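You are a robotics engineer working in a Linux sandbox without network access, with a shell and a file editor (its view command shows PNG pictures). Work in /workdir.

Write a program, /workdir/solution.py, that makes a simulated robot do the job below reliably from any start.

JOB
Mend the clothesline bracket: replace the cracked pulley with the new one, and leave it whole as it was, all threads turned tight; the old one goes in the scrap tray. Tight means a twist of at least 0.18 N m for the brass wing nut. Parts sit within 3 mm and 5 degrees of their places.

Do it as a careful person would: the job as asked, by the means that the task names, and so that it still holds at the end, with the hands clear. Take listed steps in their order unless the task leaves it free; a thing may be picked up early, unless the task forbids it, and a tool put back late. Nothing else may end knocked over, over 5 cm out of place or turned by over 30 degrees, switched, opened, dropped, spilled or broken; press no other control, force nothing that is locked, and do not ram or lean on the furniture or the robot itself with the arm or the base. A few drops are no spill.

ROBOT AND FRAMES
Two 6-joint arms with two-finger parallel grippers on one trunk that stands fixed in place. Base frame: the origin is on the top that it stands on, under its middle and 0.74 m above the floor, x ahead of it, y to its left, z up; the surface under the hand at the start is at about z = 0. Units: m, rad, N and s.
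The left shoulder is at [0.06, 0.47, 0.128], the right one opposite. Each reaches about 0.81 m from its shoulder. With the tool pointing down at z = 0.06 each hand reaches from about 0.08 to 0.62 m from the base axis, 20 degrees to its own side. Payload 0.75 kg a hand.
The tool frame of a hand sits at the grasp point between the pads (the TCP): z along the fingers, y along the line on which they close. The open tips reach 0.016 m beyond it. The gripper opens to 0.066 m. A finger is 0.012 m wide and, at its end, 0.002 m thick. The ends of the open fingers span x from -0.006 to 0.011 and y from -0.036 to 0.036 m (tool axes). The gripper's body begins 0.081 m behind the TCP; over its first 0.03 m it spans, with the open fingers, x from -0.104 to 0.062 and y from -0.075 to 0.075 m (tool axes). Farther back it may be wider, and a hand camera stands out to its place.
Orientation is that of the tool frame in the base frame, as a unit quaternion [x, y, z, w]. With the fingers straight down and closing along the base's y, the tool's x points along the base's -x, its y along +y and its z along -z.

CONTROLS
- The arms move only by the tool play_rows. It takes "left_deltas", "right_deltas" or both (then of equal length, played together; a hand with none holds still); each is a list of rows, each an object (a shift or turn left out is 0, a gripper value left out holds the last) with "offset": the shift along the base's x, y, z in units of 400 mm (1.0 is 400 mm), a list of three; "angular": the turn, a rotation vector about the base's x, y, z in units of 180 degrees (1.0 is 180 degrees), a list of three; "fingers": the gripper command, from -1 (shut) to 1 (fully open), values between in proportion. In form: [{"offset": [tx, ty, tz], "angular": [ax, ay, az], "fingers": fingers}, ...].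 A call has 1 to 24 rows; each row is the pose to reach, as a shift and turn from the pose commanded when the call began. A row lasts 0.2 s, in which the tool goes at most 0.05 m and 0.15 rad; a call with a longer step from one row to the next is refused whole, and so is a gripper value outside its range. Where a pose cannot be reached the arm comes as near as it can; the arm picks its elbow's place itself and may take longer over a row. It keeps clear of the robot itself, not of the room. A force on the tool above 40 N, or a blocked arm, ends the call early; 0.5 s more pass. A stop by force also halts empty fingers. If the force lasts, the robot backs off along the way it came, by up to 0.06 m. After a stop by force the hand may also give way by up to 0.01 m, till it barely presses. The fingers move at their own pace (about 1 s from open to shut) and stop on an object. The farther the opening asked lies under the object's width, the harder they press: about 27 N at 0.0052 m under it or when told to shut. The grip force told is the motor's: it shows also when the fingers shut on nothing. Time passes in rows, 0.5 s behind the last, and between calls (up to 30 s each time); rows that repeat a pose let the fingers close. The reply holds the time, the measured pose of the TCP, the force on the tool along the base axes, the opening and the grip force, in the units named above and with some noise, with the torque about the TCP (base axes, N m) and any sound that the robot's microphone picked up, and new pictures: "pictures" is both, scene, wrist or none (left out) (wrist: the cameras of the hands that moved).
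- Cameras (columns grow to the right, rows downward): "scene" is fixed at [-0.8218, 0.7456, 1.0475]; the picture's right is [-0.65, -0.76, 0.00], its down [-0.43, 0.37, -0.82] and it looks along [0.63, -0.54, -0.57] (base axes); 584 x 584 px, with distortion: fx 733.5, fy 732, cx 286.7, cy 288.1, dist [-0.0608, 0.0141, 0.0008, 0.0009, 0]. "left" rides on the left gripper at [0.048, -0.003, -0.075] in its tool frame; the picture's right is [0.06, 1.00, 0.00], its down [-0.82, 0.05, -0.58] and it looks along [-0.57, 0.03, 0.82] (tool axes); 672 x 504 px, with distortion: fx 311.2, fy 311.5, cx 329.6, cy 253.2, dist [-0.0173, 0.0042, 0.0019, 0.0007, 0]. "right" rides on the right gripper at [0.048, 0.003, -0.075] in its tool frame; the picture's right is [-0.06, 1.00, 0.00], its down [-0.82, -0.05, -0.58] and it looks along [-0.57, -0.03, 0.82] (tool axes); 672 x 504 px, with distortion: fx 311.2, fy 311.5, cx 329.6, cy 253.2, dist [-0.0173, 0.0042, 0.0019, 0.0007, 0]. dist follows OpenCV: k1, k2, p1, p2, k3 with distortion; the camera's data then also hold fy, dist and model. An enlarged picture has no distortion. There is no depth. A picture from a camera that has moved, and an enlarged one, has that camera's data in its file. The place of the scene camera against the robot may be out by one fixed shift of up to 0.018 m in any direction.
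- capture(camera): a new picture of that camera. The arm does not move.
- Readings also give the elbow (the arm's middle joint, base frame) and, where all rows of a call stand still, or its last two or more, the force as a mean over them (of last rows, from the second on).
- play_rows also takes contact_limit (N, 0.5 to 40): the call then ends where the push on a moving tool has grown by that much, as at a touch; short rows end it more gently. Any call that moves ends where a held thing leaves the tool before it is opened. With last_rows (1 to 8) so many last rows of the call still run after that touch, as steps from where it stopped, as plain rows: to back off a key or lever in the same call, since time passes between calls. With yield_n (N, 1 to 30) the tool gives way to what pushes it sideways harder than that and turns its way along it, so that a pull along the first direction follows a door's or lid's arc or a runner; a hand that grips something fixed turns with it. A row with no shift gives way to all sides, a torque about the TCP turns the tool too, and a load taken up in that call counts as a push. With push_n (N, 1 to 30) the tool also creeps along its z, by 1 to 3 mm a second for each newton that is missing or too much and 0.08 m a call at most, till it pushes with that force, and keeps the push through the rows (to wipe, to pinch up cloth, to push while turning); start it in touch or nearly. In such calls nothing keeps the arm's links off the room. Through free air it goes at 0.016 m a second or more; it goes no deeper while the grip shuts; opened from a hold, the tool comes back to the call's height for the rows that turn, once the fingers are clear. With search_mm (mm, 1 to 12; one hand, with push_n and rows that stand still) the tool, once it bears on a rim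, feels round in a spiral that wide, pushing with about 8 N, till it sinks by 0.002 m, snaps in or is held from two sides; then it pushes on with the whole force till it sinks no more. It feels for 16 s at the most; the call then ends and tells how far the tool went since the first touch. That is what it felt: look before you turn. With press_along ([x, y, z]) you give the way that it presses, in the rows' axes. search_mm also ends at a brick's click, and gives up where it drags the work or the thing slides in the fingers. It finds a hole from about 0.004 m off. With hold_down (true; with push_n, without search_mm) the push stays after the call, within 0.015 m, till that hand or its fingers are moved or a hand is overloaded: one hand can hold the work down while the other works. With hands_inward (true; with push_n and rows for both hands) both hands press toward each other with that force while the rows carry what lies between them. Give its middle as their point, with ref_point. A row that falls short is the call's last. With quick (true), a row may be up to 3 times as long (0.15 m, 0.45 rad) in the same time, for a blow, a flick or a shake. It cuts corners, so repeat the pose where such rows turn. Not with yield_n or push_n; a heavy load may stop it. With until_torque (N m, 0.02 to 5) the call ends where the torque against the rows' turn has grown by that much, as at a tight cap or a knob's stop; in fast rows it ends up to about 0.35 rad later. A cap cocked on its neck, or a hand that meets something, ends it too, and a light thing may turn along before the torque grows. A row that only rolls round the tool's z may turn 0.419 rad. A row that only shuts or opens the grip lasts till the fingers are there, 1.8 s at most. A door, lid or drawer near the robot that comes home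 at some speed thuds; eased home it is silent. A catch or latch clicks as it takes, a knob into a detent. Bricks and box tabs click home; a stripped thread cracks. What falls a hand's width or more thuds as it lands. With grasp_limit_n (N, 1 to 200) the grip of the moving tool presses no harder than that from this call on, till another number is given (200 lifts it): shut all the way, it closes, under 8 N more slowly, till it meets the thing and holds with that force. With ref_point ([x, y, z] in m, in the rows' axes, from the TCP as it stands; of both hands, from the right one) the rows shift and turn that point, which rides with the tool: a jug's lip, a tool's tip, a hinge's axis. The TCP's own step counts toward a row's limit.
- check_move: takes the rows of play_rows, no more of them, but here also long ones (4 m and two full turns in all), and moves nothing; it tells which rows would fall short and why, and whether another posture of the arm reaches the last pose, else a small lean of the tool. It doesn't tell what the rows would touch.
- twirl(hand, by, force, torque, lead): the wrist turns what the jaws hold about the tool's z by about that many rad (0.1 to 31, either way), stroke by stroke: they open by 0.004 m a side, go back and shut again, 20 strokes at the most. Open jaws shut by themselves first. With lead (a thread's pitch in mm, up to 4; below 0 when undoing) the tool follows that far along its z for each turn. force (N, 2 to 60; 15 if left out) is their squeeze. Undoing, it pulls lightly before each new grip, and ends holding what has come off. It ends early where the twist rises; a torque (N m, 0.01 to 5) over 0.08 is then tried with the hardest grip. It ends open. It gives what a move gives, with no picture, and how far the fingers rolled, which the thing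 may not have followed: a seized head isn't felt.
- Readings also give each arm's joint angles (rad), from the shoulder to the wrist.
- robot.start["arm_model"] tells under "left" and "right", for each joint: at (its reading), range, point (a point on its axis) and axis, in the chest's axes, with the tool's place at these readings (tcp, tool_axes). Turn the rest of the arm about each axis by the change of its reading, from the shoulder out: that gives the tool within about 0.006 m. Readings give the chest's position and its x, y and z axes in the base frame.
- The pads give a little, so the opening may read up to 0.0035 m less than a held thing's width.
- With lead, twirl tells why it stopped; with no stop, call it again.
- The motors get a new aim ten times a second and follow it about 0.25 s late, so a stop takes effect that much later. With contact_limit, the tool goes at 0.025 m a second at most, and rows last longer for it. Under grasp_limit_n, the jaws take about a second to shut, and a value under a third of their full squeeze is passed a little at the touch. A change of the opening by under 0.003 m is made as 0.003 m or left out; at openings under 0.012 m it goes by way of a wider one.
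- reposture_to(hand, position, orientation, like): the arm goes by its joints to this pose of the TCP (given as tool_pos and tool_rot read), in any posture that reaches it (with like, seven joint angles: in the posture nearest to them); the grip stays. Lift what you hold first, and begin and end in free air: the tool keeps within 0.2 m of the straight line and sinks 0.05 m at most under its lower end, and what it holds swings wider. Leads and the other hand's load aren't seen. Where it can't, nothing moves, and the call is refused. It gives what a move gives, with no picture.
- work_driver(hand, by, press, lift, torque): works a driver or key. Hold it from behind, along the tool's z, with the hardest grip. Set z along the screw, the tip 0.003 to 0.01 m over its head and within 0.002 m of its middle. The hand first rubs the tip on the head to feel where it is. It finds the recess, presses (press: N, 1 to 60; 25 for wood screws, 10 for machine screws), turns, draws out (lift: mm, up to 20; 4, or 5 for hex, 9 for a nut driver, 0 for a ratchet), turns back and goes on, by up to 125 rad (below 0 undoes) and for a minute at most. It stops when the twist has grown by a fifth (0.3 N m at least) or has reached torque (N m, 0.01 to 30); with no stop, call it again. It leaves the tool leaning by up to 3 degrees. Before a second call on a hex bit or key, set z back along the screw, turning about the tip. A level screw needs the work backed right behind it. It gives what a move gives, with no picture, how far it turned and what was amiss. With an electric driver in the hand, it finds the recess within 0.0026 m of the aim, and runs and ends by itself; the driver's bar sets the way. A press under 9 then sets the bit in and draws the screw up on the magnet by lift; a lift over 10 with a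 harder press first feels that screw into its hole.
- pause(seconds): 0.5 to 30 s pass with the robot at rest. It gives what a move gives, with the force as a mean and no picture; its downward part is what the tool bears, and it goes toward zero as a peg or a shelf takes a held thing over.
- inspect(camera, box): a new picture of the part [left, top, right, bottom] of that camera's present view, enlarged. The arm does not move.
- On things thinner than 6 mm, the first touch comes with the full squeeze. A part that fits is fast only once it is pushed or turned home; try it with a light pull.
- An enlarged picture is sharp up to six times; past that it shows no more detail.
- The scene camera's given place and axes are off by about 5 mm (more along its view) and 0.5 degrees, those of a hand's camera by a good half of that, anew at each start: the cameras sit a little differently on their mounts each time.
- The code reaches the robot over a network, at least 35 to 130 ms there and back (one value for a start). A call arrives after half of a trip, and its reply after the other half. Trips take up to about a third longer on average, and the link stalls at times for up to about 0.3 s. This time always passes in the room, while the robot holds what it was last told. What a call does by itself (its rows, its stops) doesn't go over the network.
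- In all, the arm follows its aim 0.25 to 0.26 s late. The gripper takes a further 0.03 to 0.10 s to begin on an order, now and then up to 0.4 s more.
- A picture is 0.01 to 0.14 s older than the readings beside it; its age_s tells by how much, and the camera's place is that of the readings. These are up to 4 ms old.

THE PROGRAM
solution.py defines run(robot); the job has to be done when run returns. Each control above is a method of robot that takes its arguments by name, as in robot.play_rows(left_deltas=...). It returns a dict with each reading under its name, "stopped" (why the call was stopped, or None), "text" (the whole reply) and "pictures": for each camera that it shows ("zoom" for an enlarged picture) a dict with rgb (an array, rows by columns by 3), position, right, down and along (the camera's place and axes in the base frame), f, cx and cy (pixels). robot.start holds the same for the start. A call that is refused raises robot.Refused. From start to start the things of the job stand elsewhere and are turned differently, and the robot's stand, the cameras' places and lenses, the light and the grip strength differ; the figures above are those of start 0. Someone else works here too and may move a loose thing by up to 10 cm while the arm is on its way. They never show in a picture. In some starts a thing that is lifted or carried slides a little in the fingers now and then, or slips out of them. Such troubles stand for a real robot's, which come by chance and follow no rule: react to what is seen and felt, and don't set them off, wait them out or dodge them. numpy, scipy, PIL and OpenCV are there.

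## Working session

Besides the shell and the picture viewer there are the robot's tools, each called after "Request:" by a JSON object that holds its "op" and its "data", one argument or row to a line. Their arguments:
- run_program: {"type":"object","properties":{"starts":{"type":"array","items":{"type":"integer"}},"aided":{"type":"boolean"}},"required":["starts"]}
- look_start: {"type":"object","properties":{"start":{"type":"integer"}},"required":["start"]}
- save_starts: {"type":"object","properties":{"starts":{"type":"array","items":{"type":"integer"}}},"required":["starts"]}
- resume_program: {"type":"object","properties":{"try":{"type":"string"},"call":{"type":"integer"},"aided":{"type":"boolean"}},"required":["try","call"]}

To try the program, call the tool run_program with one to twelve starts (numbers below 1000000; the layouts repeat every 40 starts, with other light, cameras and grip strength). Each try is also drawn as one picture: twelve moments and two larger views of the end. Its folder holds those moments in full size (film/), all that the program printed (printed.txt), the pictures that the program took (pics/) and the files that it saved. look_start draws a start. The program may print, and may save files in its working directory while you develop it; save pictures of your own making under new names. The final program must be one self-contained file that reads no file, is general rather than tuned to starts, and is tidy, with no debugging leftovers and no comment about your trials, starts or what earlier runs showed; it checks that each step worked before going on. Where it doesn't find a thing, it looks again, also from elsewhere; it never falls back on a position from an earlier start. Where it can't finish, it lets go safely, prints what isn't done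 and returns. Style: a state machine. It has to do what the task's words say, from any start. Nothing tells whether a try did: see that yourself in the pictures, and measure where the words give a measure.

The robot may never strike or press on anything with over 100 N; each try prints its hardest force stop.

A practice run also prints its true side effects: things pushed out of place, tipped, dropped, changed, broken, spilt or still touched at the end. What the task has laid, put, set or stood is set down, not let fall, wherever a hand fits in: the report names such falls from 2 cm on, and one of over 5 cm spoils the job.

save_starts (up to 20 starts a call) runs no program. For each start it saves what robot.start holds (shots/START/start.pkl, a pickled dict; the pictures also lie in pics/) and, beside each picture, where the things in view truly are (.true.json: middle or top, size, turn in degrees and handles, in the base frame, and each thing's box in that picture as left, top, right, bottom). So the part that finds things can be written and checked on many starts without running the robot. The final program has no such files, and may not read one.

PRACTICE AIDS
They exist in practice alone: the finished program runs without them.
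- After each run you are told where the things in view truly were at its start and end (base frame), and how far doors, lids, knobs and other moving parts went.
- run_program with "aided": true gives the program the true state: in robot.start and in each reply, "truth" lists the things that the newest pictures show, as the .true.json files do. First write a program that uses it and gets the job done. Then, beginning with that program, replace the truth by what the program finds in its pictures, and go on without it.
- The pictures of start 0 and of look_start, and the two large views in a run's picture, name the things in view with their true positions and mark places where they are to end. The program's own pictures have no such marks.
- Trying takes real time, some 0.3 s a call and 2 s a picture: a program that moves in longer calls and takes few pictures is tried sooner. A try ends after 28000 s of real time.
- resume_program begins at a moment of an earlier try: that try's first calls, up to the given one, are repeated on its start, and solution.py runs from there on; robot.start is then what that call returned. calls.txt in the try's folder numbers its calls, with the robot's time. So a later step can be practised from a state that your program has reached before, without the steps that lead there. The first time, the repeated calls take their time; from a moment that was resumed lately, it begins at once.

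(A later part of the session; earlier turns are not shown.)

View /workdir/pics/m0.png

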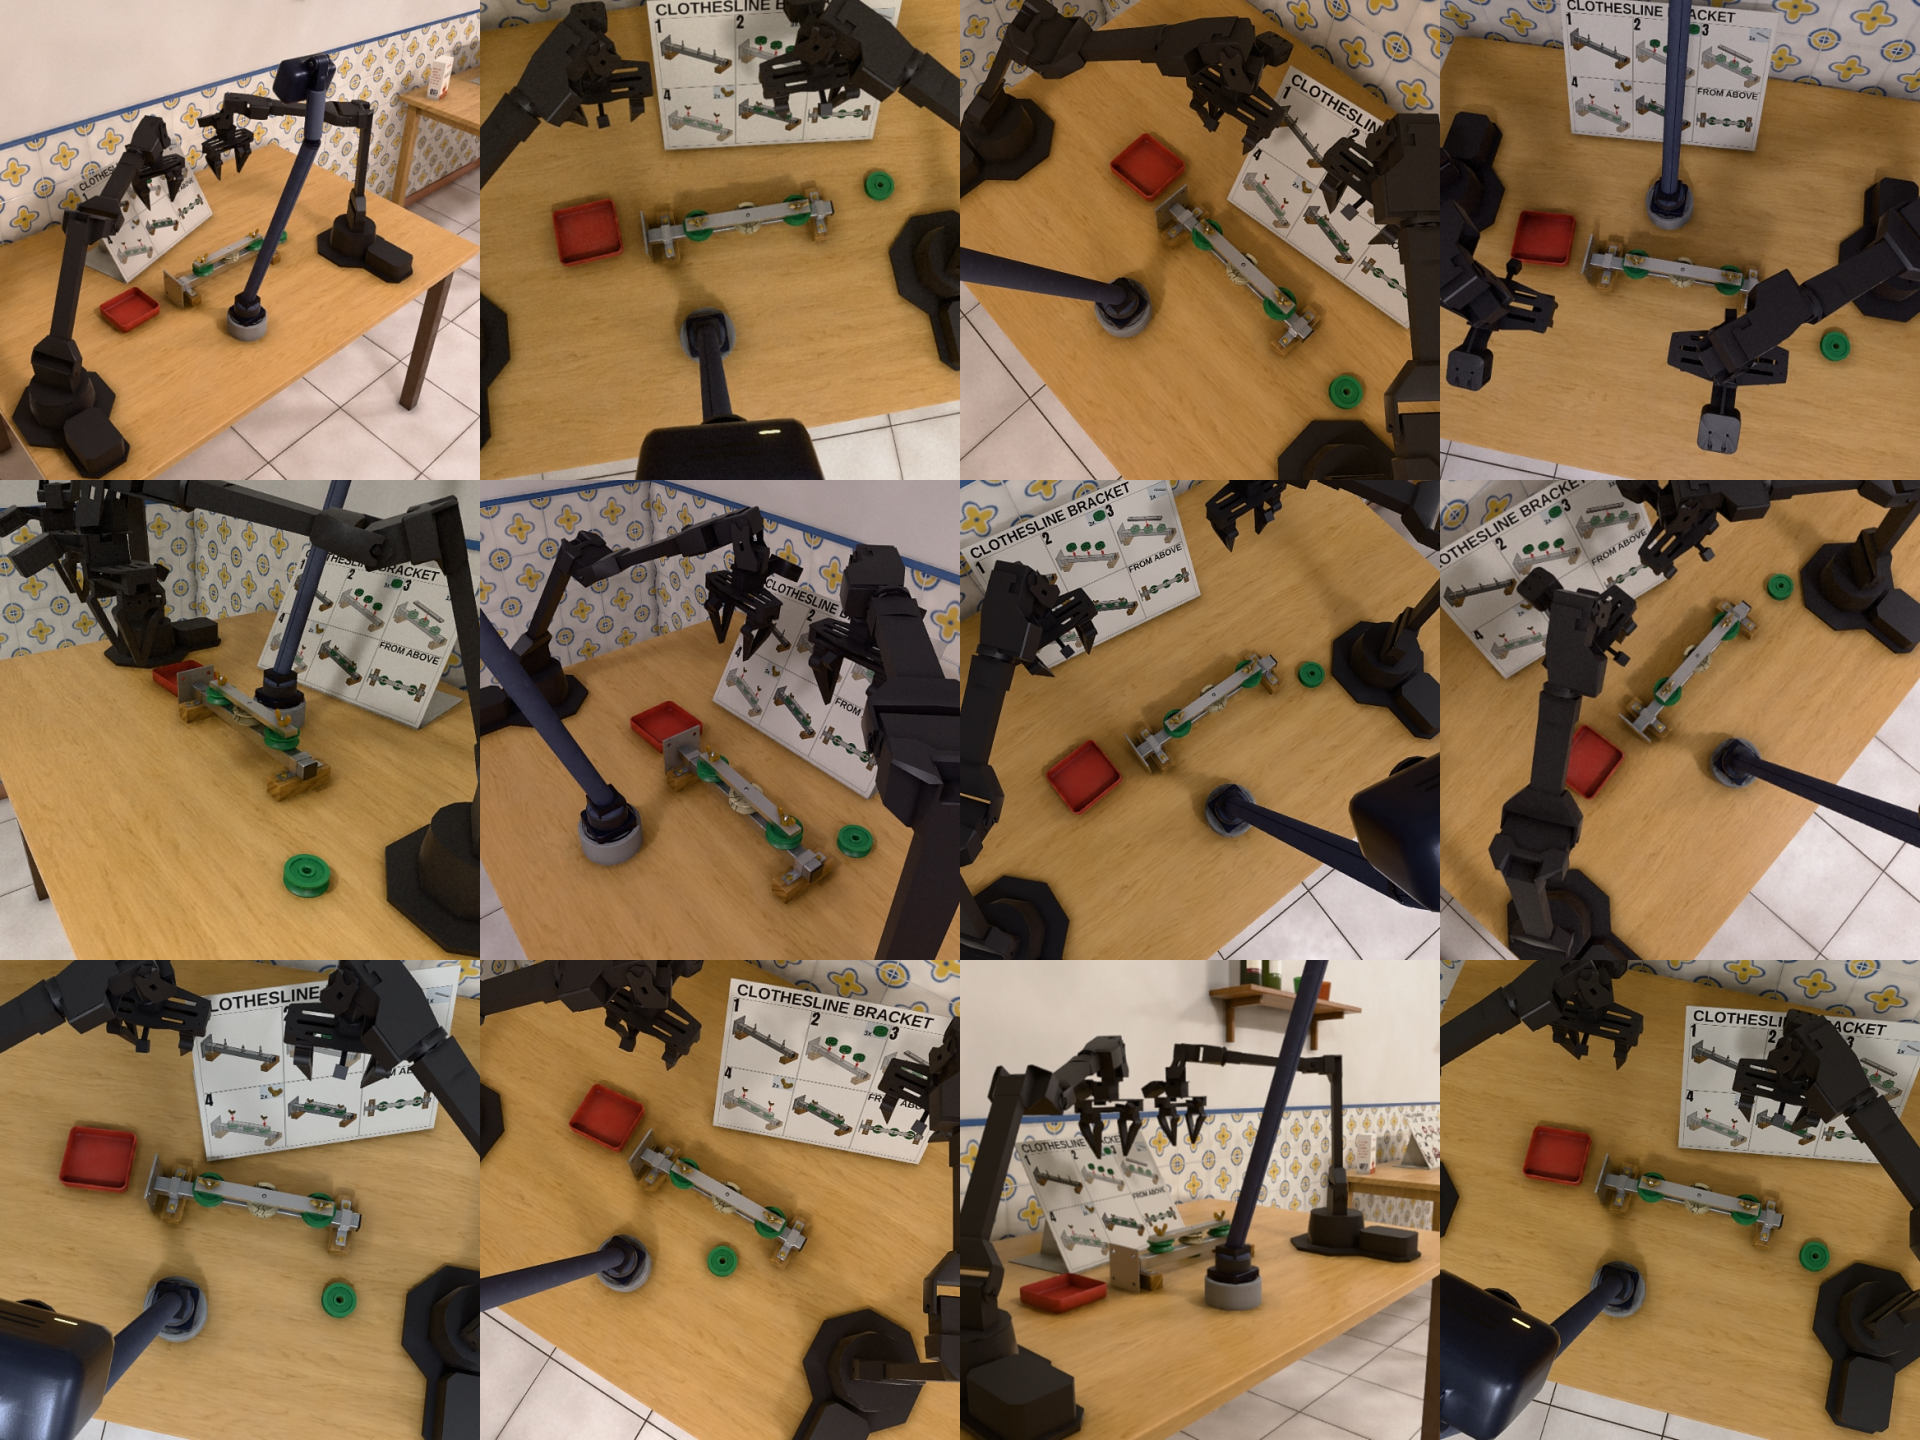

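```bash
cd /workdir; python3 -c "
import json,pickle
for i in range(40):
    t={}
    for c in ('scene','left','right'):
        for x in json.load(open(f'shots/{i}/pics/000_{c}.true.json'))['things']:
            if 'centre' in x: t[(x['name'],tuple(x['centre']))]=x
    t=list(t.values())
    s=pickle.load(open(f'shots/{i}/start.pkl','rb'))
    g=lambda n:[ (x['centre'][:2],x['yaw']) for x in t if x['name']==n]
    new=[x['centre'][:2] for x in t if x['name']=='pulley' and x['centre'][2]<0.03]
    oth=set(x['name'] for x in t)-{'pulley','keeper bar','brass wing nut','cracked pulley','leaflet','scrap tray'}
    print(i,'bar',g('keeper bar'),'old',g('cracked pulley')[0][0] if g('cracked pulley') else None,'new',new,'tray',g('scrap tray'),'leaf',g('leaflet'),oth or '', 'nuty',[n[1] for n in g('brass wing nut')], 'cam',s['pictures']['scene']['position'].round(2).tolist(), set(tuple(x['size']) for x in t if 'pulley' in x['name']))
"
```

```text
0 bar [([0.195, -0.105], -90.0)] old [0.195, -0.105] new [[0.234, -0.332]] tray [([0.23, 0.195], -86.0)] leaf [([0.492, -0.034], -73.0)]  nuty [-90.0, -90.0] cam [-0.82, 0.75, 1.05] {(0.056, 0.056, 0.018)}
1 bar [([0.195, -0.105], -90.0)] old [0.195, -0.105] new [[0.233, -0.379]] tray [([0.23, 0.195], -86.0)] leaf [([0.453, -0.192], -96.0)]  nuty [-90.0, -90.0] cam [-0.05, -0.0, 1.0] {(0.056, 0.056, 0.018)}
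2 bar [([0.195, -0.105], -90.0)] old [0.195, -0.105] new [[0.179, -0.377]] tray [([0.23, 0.195], -86.0)] leaf [([0.419, -0.163], -83.0)]  nuty [-90.0, -90.0] cam [-0.09, -0.29, 0.96] {(0.056, 0.056, 0.018)}
3 bar [([0.155, 0.055], 90.0)] old [0.155, 0.055] new [[0.235, 0.372]] tray [([0.12, -0.245], 94.0)] leaf []  nuty [90.0, 90.0] cam [0.41, 0.08, 0.99] {(0.056, 0.056, 0.018)}
4 bar [([0.105, 0.055], 90.0)] old [0.105, 0.055] new [[0.22, 0.351]] tray [([0.07, -0.245], 94.0)] leaf []  nuty [90.0, 90.0] cam [0.54, 0.69, 0.48] {(0.056, 0.056, 0.018)}
5 bar [([0.195, -0.105], -90.0)] old [0.195, -0.105] new [[0.312, -0.244]] tray [([0.23, 0.195], -86.0)] leaf [([0.487, 0.026], -85.0)]  nuty [-90.0, -90.0] cam [-0.2, -0.55, 0.67] {(0.056, 0.056, 0.018)}
6 bar [([0.195, -0.105], -90.0)] old [0.195, -0.105] new [[0.128, -0.328]] tray [([0.23, 0.195], -86.0)] leaf [([0.563, -0.062], -97.0)]  nuty [-90.0, -90.0] cam [-0.06, 0.12, 0.94] {(0.056, 0.056, 0.018)}
7 bar [([0.195, -0.105], -90.0)] old [0.195, -0.105] new [[0.171, -0.364]] tray [([0.23, 0.195], -86.0)] leaf [([0.52, -0.047], -106.0)]  nuty [-90.0, -90.0] cam [0.06, 0.13, 1.0] {(0.056, 0.056, 0.018)}
8 bar [([0.195, -0.105], -90.0)] old [0.195, -0.105] new [[0.068, -0.257]] tray [([0.23, 0.195], -86.0)] leaf [([0.432, -0.155], -69.0)]  nuty [-90.0, -90.0] cam [-0.11, -0.11, 0.97] {(0.056, 0.056, 0.018)}
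9 bar [([0.195, -0.105], -90.0)] old [0.195, -0.105] new [[0.099, -0.153]] tray [([0.23, 0.195], -86.0)] leaf [([0.491, -0.16], -71.0)]  nuty [-90.0, -90.0] cam [-0.06, -0.22, 0.98] {(0.056, 0.056, 0.018)}
10 bar [([0.195, -0.105], -90.0)] old [0.195, -0.105] new [[0.272, -0.18]] tray [([0.23, 0.195], -86.0)] leaf [([0.463, -0.092], -82.0)]  nuty [-90.0, -90.0] cam [-0.63, 0.8, 0.37] {(0.056, 0.056, 0.018)}
11 bar [([0.195, -0.105], -90.0)] old [0.195, -0.105] new [[0.153, -0.347]] tray [([0.23, 0.195], -86.0)] leaf [([0.44, -0.229], -81.0)]  nuty [-90.0, -90.0] cam [-0.1, -0.14, 1.01] {(0.056, 0.056, 0.018)}
12 bar [([0.295, -0.105], -90.0)] old [0.295, -0.105] new [[0.263, -0.407]] tray [([0.33, 0.195], -86.0)] leaf [([0.593, -0.068], -82.0)]  nuty [-90.0, -90.0] cam [0.05, -0.1, 1.0] {(0.056, 0.056, 0.018)}
13 bar [([0.155, 0.105], 90.0)] old [0.155, 0.105] new [[0.01, 0.338]] tray [([0.173, 0.037], -14.0)] leaf []  nuty [90.0, 90.0] cam [0.32, -0.03, 1.1] {(0.056, 0.056, 0.018)}
14 bar [([0.195, -0.105], -90.0)] old [0.195, -0.105] new [[0.293, -0.192]] tray [([0.23, 0.195], -86.0)] leaf [([0.493, -0.128], -75.0)]  nuty [-90.0, -90.0] cam [-0.07, -0.11, 0.98] {(0.056, 0.056, 0.018)}
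15 bar [([0.205, 0.105], 90.0)] old [0.205, 0.105] new [[0.16, 0.034]] tray [([0.17, -0.195], 94.0)] leaf []  nuty [90.0, 90.0] cam [0.4, -0.06, 0.96] {(0.056, 0.056, 0.018)}
16 bar [([0.195, -0.105], -90.0)] old [0.195, -0.105] new [[0.247, -0.374]] tray [([0.23, 0.195], -86.0)] leaf [([0.435, -0.107], -87.0)]  nuty [-90.0, -90.0] cam [-0.12, -0.11, 0.99] {(0.056, 0.056, 0.018)}
17 bar [([0.195, -0.105], -90.0)] old [0.195, -0.105] new [[0.299, -0.315]] tray [([0.23, 0.195], -86.0)] leaf [([0.521, -0.034], -110.0)]  nuty [-90.0, -90.0] cam [-0.24, -0.5, 0.7] {(0.056, 0.056, 0.018)}
18 bar [([0.195, -0.105], -90.0)] old [0.195, -0.105] new [[0.018, -0.267]] tray [([0.23, 0.195], -86.0)] leaf [([0.435, -0.16], -75.0)]  nuty [-90.0, -90.0] cam [-0.48, 0.61, 0.94] {(0.056, 0.056, 0.018)}
19 bar [([0.195, -0.105], -90.0)] old [0.195, -0.105] new [[0.234, -0.436]] tray [([0.23, 0.195], -86.0)] leaf [([0.55, -0.033], -81.0)]  nuty [-90.0, -90.0] cam [-0.14, 0.25, 0.89] {(0.056, 0.056, 0.018)}
20 bar [([0.295, -0.105], -90.0)] old [0.295, -0.105] new [[0.189, -0.351]] tray [([0.33, 0.195], -86.0)] leaf [([0.584, -0.013], -79.0)]  nuty [-90.0, -90.0] cam [-0.59, 0.79, 1.16] {(0.056, 0.056, 0.018)}
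21 bar [([0.195, -0.105], -90.0)] old [0.195, -0.105] new [[0.237, -0.096]] tray [([0.23, 0.195], -86.0)] leaf [([0.532, -0.12], -81.0)]  nuty [-90.0, -90.0] cam [0.07, -0.27, 0.98] {(0.056, 0.056, 0.018)}
22 bar [([0.155, 0.055], 90.0)] old [0.155, 0.055] new [[0.236, 0.277]] tray [([0.134, 0.027], 16.0)] leaf []  nuty [90.0, 90.0] cam [0.29, -0.04, 0.96] {(0.056, 0.056, 0.018)}
23 bar [([0.195, -0.005], -90.0)] old [0.195, -0.005] new [[0.045, -0.121]] tray [([0.17, -0.019], 34.0)] leaf [([0.435, 0.138], -88.0)]  nuty [-90.0, -90.0] cam [-0.1, -0.14, 0.91] {(0.056, 0.056, 0.018)}
24 bar [([0.295, -0.005], -90.0)] old [0.295, -0.005] new [[0.184, -0.207]] tray [([0.204, -0.002], 154.0)] leaf [([0.538, -0.091], -80.0)]  nuty [-90.0, -90.0] cam [0.14, -0.69, 0.66] {(0.056, 0.056, 0.018)}
25 bar [([0.145, -0.155], -90.0)] old [0.145, -0.155] new [[-0.08, -0.122]] tray [] leaf [([0.454, -0.245], -103.0)]  nuty [-90.0, -90.0] cam [-0.21, 0.88, 1.12] {(0.056, 0.056, 0.018)}
26 bar [([0.105, 0.055], 90.0)] old [0.105, 0.055] new [[0.228, 0.064]] tray [([0.07, -0.245], 94.0)] leaf []  nuty [90.0, 90.0] cam [0.41, -0.13, 0.97] {(0.056, 0.056, 0.018)}
27 bar [([0.195, -0.105], -90.0)] old [0.195, -0.105] new [[0.147, -0.093]] tray [([0.23, 0.195], -86.0)] leaf [([0.428, 0.033], -94.0)]  nuty [-90.0, -90.0] cam [-0.08, -0.09, 0.93] {(0.056, 0.056, 0.018)}
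28 bar [([0.195, -0.105], -90.0)] old [0.195, -0.105] new [[0.316, -0.228]] tray [([0.23, 0.195], -86.0)] leaf [([0.54, -0.093], -78.0)]  nuty [-90.0, -90.0] cam [-0.17, 0.43, 0.79] {(0.056, 0.056, 0.018)}
29 bar [([0.195, -0.105], -90.0)] old [0.195, -0.105] new [[0.152, -0.345]] tray [([0.23, 0.195], -86.0)] leaf [([0.457, -0.045], -102.0)]  nuty [-90.0, -90.0] cam [-0.07, -0.07, 0.97] {(0.056, 0.056, 0.018)}
30 bar [([0.295, -0.005], -90.0)] old [0.295, -0.005] new [[0.265, -0.268]] tray [([0.324, 0.043], 128.0)] leaf [([0.544, -0.02], -94.0)]  nuty [-90.0, -90.0] cam [-0.07, -0.1, 1.26] {(0.056, 0.056, 0.018)}
31 bar [([0.195, -0.105], -90.0)] old [0.195, -0.105] new [[0.297, -0.059]] tray [([0.23, 0.195], -86.0)] leaf [([0.526, -0.066], -72.0)]  nuty [-90.0, -90.0] cam [-0.09, 0.1, 0.97] {(0.056, 0.056, 0.018)}
32 bar [([0.205, 0.155], 90.0)] old [0.205, 0.155] new [[0.013, 0.207]] tray [] leaf []  nuty [90.0, 90.0] cam [0.39, 0.0, 1.11] {(0.056, 0.056, 0.018)}
33 bar [([0.295, -0.105], -90.0)] old [0.295, -0.105] new [[0.214, -0.373]] tray [([0.33, 0.195], -86.0)] leaf [([0.628, -0.004], -81.0)]  nuty [-90.0, -90.0] cam [0.05, 0.06, 0.97] {(0.056, 0.056, 0.018)}
34 bar [([0.205, 0.005], 90.0)] old [0.205, 0.005] new [[0.223, 0.234]] tray [([0.158, 0.002], -154.0)] leaf []  nuty [90.0, 90.0] cam [0.49, 0.09, 1.29] {(0.056, 0.056, 0.018)}
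35 bar [([0.295, -0.105], -90.0)] old [0.295, -0.105] new [[0.188, 0.025]] tray [([0.33, 0.195], -86.0)] leaf [([0.59, -0.066], -103.0)]  nuty [-90.0, -90.0] cam [0.15, 0.16, 0.94] {(0.056, 0.056, 0.018)}
36 bar [([0.195, -0.105], -90.0)] old [0.195, -0.105] new [[0.145, -0.024]] tray [([0.23, 0.195], -86.0)] leaf [([0.507, -0.201], -75.0)]  nuty [-90.0, -90.0] cam [-0.19, -0.27, 1.33] {(0.056, 0.056, 0.018)}
37 bar [([0.295, -0.105], -90.0)] old [0.295, -0.105] new [[0.11, -0.001]] tray [([0.33, 0.195], -86.0)] leaf [([0.552, -0.226], -75.0)]  nuty [-90.0, -90.0] cam [-0.04, -0.09, 1.0] {(0.056, 0.056, 0.018)}
38 bar [([0.195, -0.105], -90.0)] old [0.195, -0.105] new [[0.045, -0.296]] tray [([0.23, 0.195], -86.0)] leaf [([0.478, -0.198], -80.0)]  nuty [-90.0, -90.0] cam [-0.16, -0.02, 0.98] {(0.056, 0.056, 0.018)}
39 bar [([0.195, -0.105], -90.0)] old [0.195, -0.105] new [[0.052, -0.305]] tray [([0.23, 0.195], -86.0)] leaf [([0.54, -0.059], -101.0)]  nuty [-90.0, -90.0] cam [0.05, 0.42, 0.85] {(0.056, 0.056, 0.018)}
```

View /workdir/pics/m1.png

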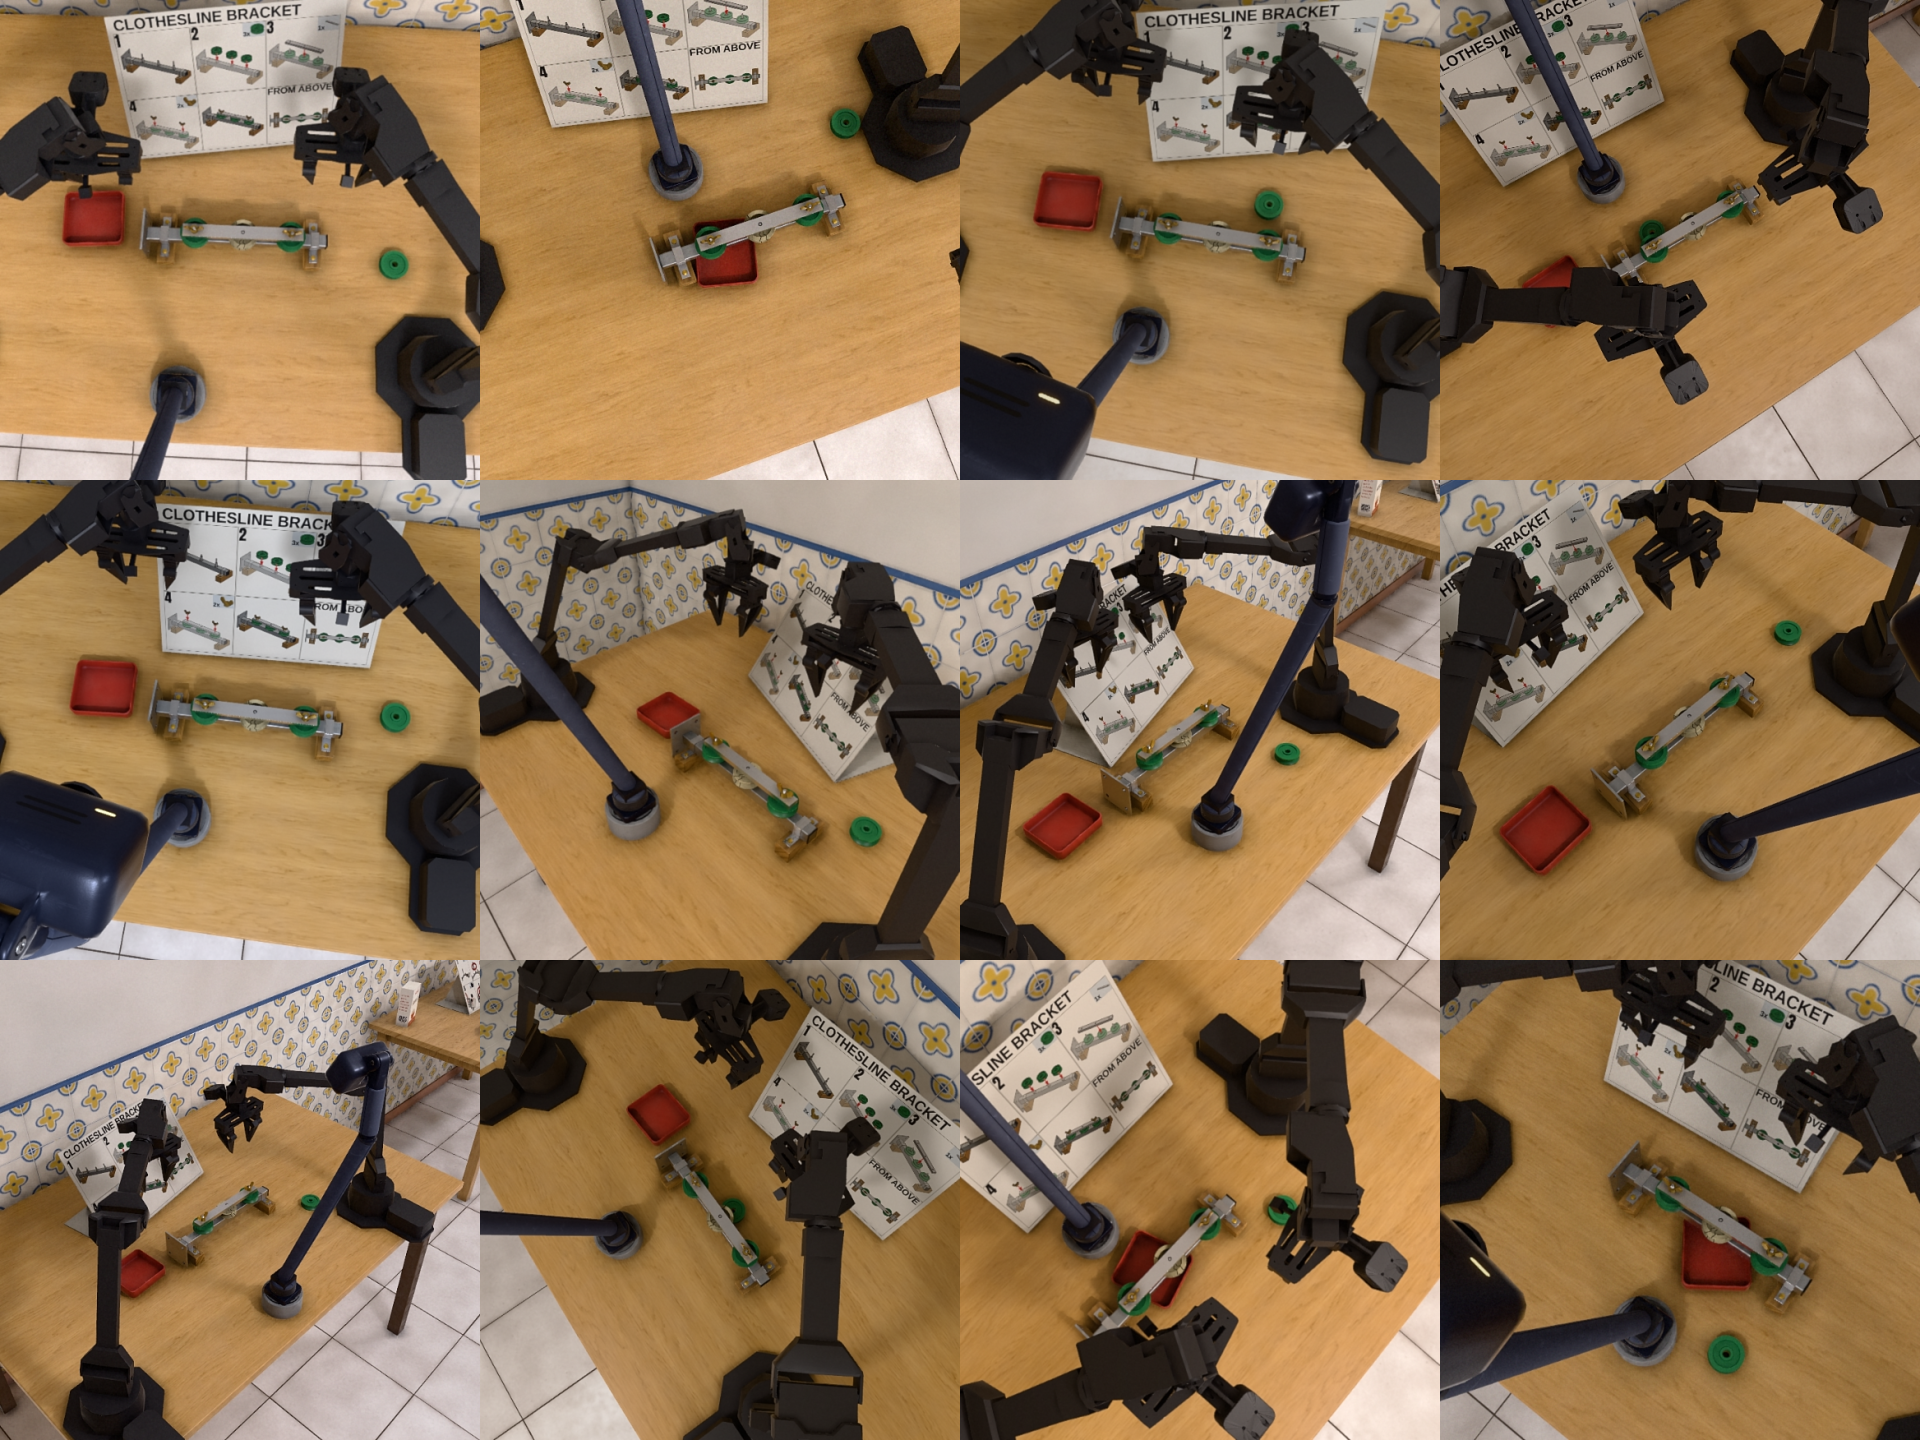

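View /workdir/pics/m2.png

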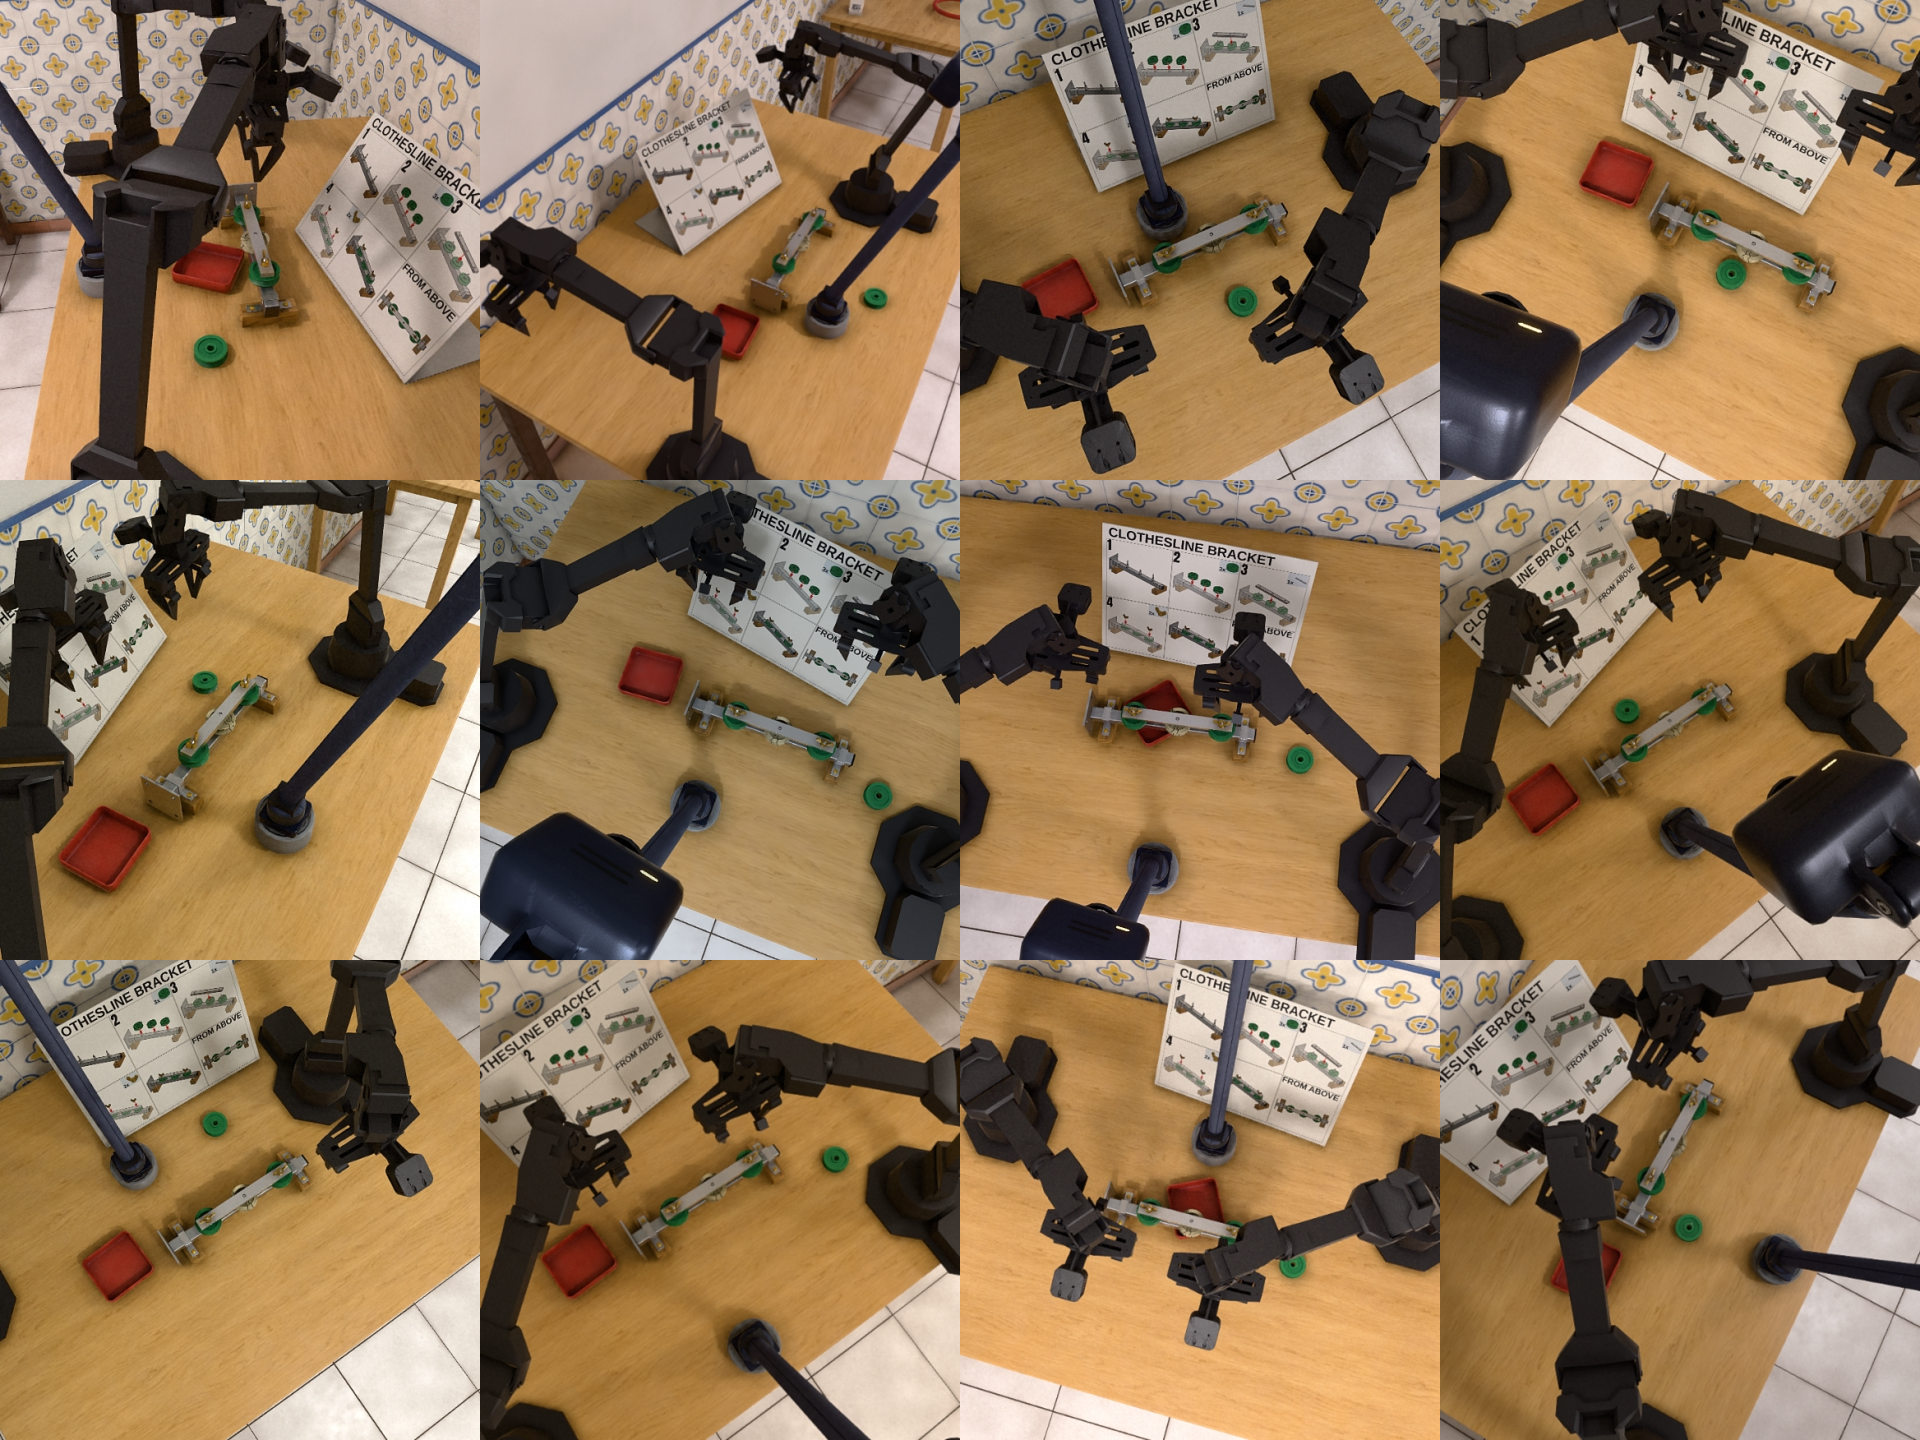

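```bash
mkdir -p /workdir/dev && cd /workdir/dev && cat > xlib.py <<'EOF'
import numpy as np, cv2, pickle
from scipy.spatial.transform import Rotation as Rot
np.set_printoptions(precision=4, suppress=True, linewidth=200)
DOWN = np.diag([-1.0, 1.0, -1.0])
def ori(yaw=0, tx=0, ty=0):
    "yaw about base z (deg), then lean about tool x / tool y"
    return Rot.from_euler('z', yaw, degrees=True).as_matrix() @ DOWN @ Rot.from_rotvec(np.radians([tx, ty, 0])).as_matrix()
class X:
    def __init__(s, robot):
        s.r = robot; s.last = robot.start; s.n = 0; s.log = []
    def pos(s, h): return np.array(s.last[h + '_tool_pos'])
    def rot(s, h): return Rot.from_quat(s.last[h + '_tool_rot']).as_matrix()
    def show(s, h, tag=''):
        l = s.last
        e = Rot.from_matrix(s.rot(h) @ DOWN.T).as_rotvec(degrees=True)
        print(f"{tag} t={l['time']:.1f} p={s.pos(h)} r={e.round(2)} F={l[h+'_force']} T={l[h+'_torque']} w={l[h+'_width']} g={l[h+'_grip_force']} stop={l['stopped']}")
    def call(s, name, **k):
        r = getattr(s.r, name)(**k)
        if 'time' in r and 'left_tool_pos' in r: s.last = r
        return r
    def delta(s, h, dp=(0,0,0), dr=(0,0,0), fingers=None, step=0.03, astep=0.14, hold=1, **k):
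        dp = np.array(dp, float); dr = np.array(dr, float)
        n = max(1, int(np.ceil(max(np.linalg.norm(dp) / step, np.linalg.norm(dr) / astep))))
        parts = int(np.ceil(n / 22)); n = int(np.ceil(n / parts))
        for p in range(parts):
            rows = []
            for i in list(range(1, n + 1)) + [n] * (hold if p == parts - 1 else 0):
                row = {'offset': (dp / parts * i / n / 0.4).tolist(), 'angular': (dr / parts * i / n / np.pi).tolist()}
                if fingers is not None: row['fingers'] = fingers
                rows.append(row)
            r = s.call('play_rows', **{h + '_deltas': rows}, **k)
            if r['stopped']: break
        return r
    def goto(s, h, p, R, it=2, **k):
        for i in range(it):
            dr = Rot.from_matrix(R @ s.rot(h).T).as_rotvec()
            r = s.delta(h, np.array(p) - s.pos(h), dr, **k)
            s.show(h, f'goto{i} {np.array(p)}')
        return r
    def grip(s, h, w, **k):
        return s.call('play_rows', **{h + '_deltas': [{'fingers': w / 0.033 - 1}] * 2}, **k)
    def snap(s, cam, name, box=None):
        r = s.r.capture(camera=cam) if box is None else s.r.inspect(camera=cam, box=box)
        p = list(r['pictures'].values())[0]
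        cv2.imwrite(f'{name}.png', p['rgb'][..., ::-1])
        d = {k: v for k, v in r.items() if k != 'pictures'}
        pickle.dump({'pic': {k: v for k, v in p.items() if k != 'rgb'}, 'reply': d, 'last': {k: v for k, v in s.last.items() if k != 'pictures'}}, open(f'{name}.pkl', 'wb'))
        return r
EOF
cat > e1.py <<'EOF'
def run(robot):
    x = X(robot); h = 'right'
    x.goto(h, [0.195, -0.195, 0.20], ori(0), it=3)
    print(x.last['text'])
    r = x.snap(h, 'a0'); print(r['text']); print(r.keys())
    x.goto(h, [0.195, -0.195, 0.14], ori(0), it=3)
    x.snap(h, 'a1')
    r = x.snap(h, 'a1z', [230, 50, 430, 250]); print(r['text']); print({k: (v if k != 'rgb' else v.shape) for k, v in r['pictures']['zoom'].items()})
    x.goto(h, [0.195, -0.195, 0.14], ori(90), it=3)
    x.snap(h, 'a2')
    x.goto(h, [0.195, -0.105, 0.14], ori(90), it=2)
    x.snap(h, 'a3')
    x.goto(h, [0.195, -0.105, 0.14], ori(0), it=2)
    x.snap(h, 'a4')
    for d in ([0.001,0,0],)*5 + ([-0.001,0,0],)*6 + ([0,0.001,0],)*5+ ([0,-0.001,0],)*6 + ([0,0,0.001],)*6+ ([0,0,-0.001],)*8:
        x.delta(h, d); x.show(h, str(d))
    x.grip(h, 0.0); x.show(h); x.snap(h, 'a5')
    x.grip(h, 0.02); x.show(h); x.snap(h, 'a6')
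    x.grip(h, 0.066)
    x.goto(h, [0.16, -0.195, 0.15], ori(0, 0, -25), it=2)
    x.snap(h, 'a7')
    r = robot.check_move(right_deltas=[{'offset': [0, 1.0, 0]}]); print(r)
EOF
cat xlib.py e1.py > ../solution.py
```

```text
(no output)
```

Request:
{"op": "run_program", "data": {
  "starts": [0],
  "aided": true
}}

```text
start 0: the program ran to its end; ended at 66 s after 64 calls; force stops 0; side effects: none; picture: runs/003_start0/film.png
truly, at the start (base frame, m): pulley middle [0.195, -0.015, 0.068], turned -90.0 degrees; pulley middle [0.234, -0.332, 0.009], turned -114.0 degrees; pulley middle [0.195, -0.195, 0.068], turned -90.0 degrees; keeper bar middle [0.195, -0.105, 0.083], turned -90.0 degrees; brass wing nut middle [0.195, -0.015, 0.099], turned -90.0 degrees; brass wing nut middle [0.195, -0.195, 0.099], turned -90.0 degrees; cracked pulley middle [0.195, -0.105, 0.068], turned -90.0 degrees; scrap tray top [0.23, 0.195, 0.004], turned -86.0 degrees; leaflet middle [0.492, -0.034, 0.133], turned -73.0 degrees; scrap tray middle [0.23, 0.195, 0.014], turned -86.0 degrees
truly, at the end (base frame, m): pulley middle [0.195, -0.015, 0.068], turned -90.0 degrees; pulley middle [0.234, -0.332, 0.009], turned -114.0 degrees; pulley middle [0.195, -0.195, 0.068], turned -90.0 degrees; keeper bar middle [0.195, -0.105, 0.083], turned -90.0 degrees; brass wing nut middle [0.195, -0.015, 0.099], turned -90.0 degrees; brass wing nut middle [0.195, -0.195, 0.099], turned -90.0 degrees; cracked pulley middle [0.195, -0.105, 0.068], turned -90.0 degrees; scrap tray top [0.23, 0.195, 0.004], turned -86.0 degrees; leaflet middle [0.492, -0.034, 0.133], turned -73.0 degrees; scrap tray middle [0.23, 0.195, 0.014], turned -86.0 degrees
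 0.1385] r=[0.11 0.11 0.  ] F=[1.4, 4.8, 0.6] T=[-0.08, 0.0, -0.02] w=0.066 g=0.1 stop=None
[0, 0, -0.001] t=57.1 p=[ 0.1939 -0.1026  0.1373] r=[0.   0.11 0.  ] F=[2.0, 5.4, 1.7] T=[-0.09, 0.03, 0.01] w=0.066 g=0.0 stop=None
 t=58.9 p=[ 0.1936 -0.1027  0.1369] r=[ 0.11  0.23 -0.11] F=[1.0, 3.0, 0.4] T=[0.05, -0.03, -0.03] w=0.0 g=19.4 stop=None
 t=60.5 p=[ 0.1935 -0.1025  0.136 ] r=[ 0.23  0.11 -0.11] F=[2.5, 4.6, 1.1] T=[-0.05, 0.02, -0.02] w=0.02 g=0.1 stop=None
goto0 [ 0.16  -0.195  0.15 ] t=64.8 p=[ 0.1638 -0.1941  0.1544] r=[  0.12 -25.29   0.35] F=[1.4, 4.3, 1.2] T=[0.03, 0.08, 0.13] w=0.0656 g=0.0 stop=None
goto1 [ 0.16  -0.195  0.15 ] t=65.8 p=[ 0.1593 -0.1959  0.1515] r=[ -0.12 -25.18   0.35] F=[0.9, 2.5, 2.0] T=[0.02, -0.04, 0.13] w=0.0656 g=0.1 stop=None
{'stopped': None, 'text': 'right hand would fall short: row 1 (row 1: the arm is stretched; short by 0.101 m and 0.0 rad; no clear posture reaches the last pose from here)', 'right hand would fall short': 'row 1 (row 1: the arm is stretched; short by 0.101 m and 0.0 rad; no clear posture reaches the last pose from here)', 'truth': [{'name': 'pulley', 'centre': [0.195, -0.015, 0.068], 'size': [0.056, 0.056, 0.018], 'yaw': -90.0, 'tilt': 0, 'foot_top_z': [0.059, 0.077]}, {'name': 'pulley', 'centre': [0.234, -0.332, 0.009], 'size': [0.056, 0.056, 0.018], 'yaw': -114.0, 'tilt': 0, 'foot_top_z': [0.0, 0.018]}, {'name': 'pulley', 'centre': [0.195, -0.195, 0.068], 'size': [0.056, 0.056, 0.018], 'yaw': -90.0, 'tilt': 0, 'foot_top_z': [0.059, 0.077]}, {'name': 'keeper bar', 'centre': [0.195, -0.105, 0.083], 'size': [0.224, 0.024, 0.01], 'yaw': -90.0, 'tilt': 0, 'foot_top_z': [0.078, 0.088]}, {'name': 'brass wing nut', 'centre': [0.195, -0.015, 0.099], 'size': [0.036, 0.014, 0.021], 'yaw': -90.0, 'tilt': 0, 'foot_top_z':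 [0.088, 0.109]}, {'name': 'brass wing nut', 'centre': [0.195, -0.195, 0.099], 'size': [0.036, 0.014, 0.021], 'yaw': -90.0, 'tilt': 0, 'foot_top_z': [0.088, 0.109]}, {'name': 'cracked pulley', 'centre': [0.195, -0.105, 0.068], 'size': [0.056, 0.056, 0.018], 'yaw': -90.0, 'tilt': 0, 'foot_top_z': [0.059, 0.077]}, {'name': 'scrap tray', 'top': [0.23, 0.195, 0.004], 'size': [0.108, 0.098], 'yaw': -86.0}, {'name': 'leaflet', 'centre': [0.492, -0.034, 0.133], 'size': [0.42, 0.193, 0.265], 'yaw': -73.0, 'tilt': 0, 'foot_top_z': [0.0, 0.265]}, {'name': 'scrap tray', 'centre': [0.23, 0.195, 0.014], 'size': [0.12, 0.11, 0.028], 'yaw': -86.0, 'tilt': 0, 'foot_top_z': [0.0, 0.028]}], 'pictures': {}}
```

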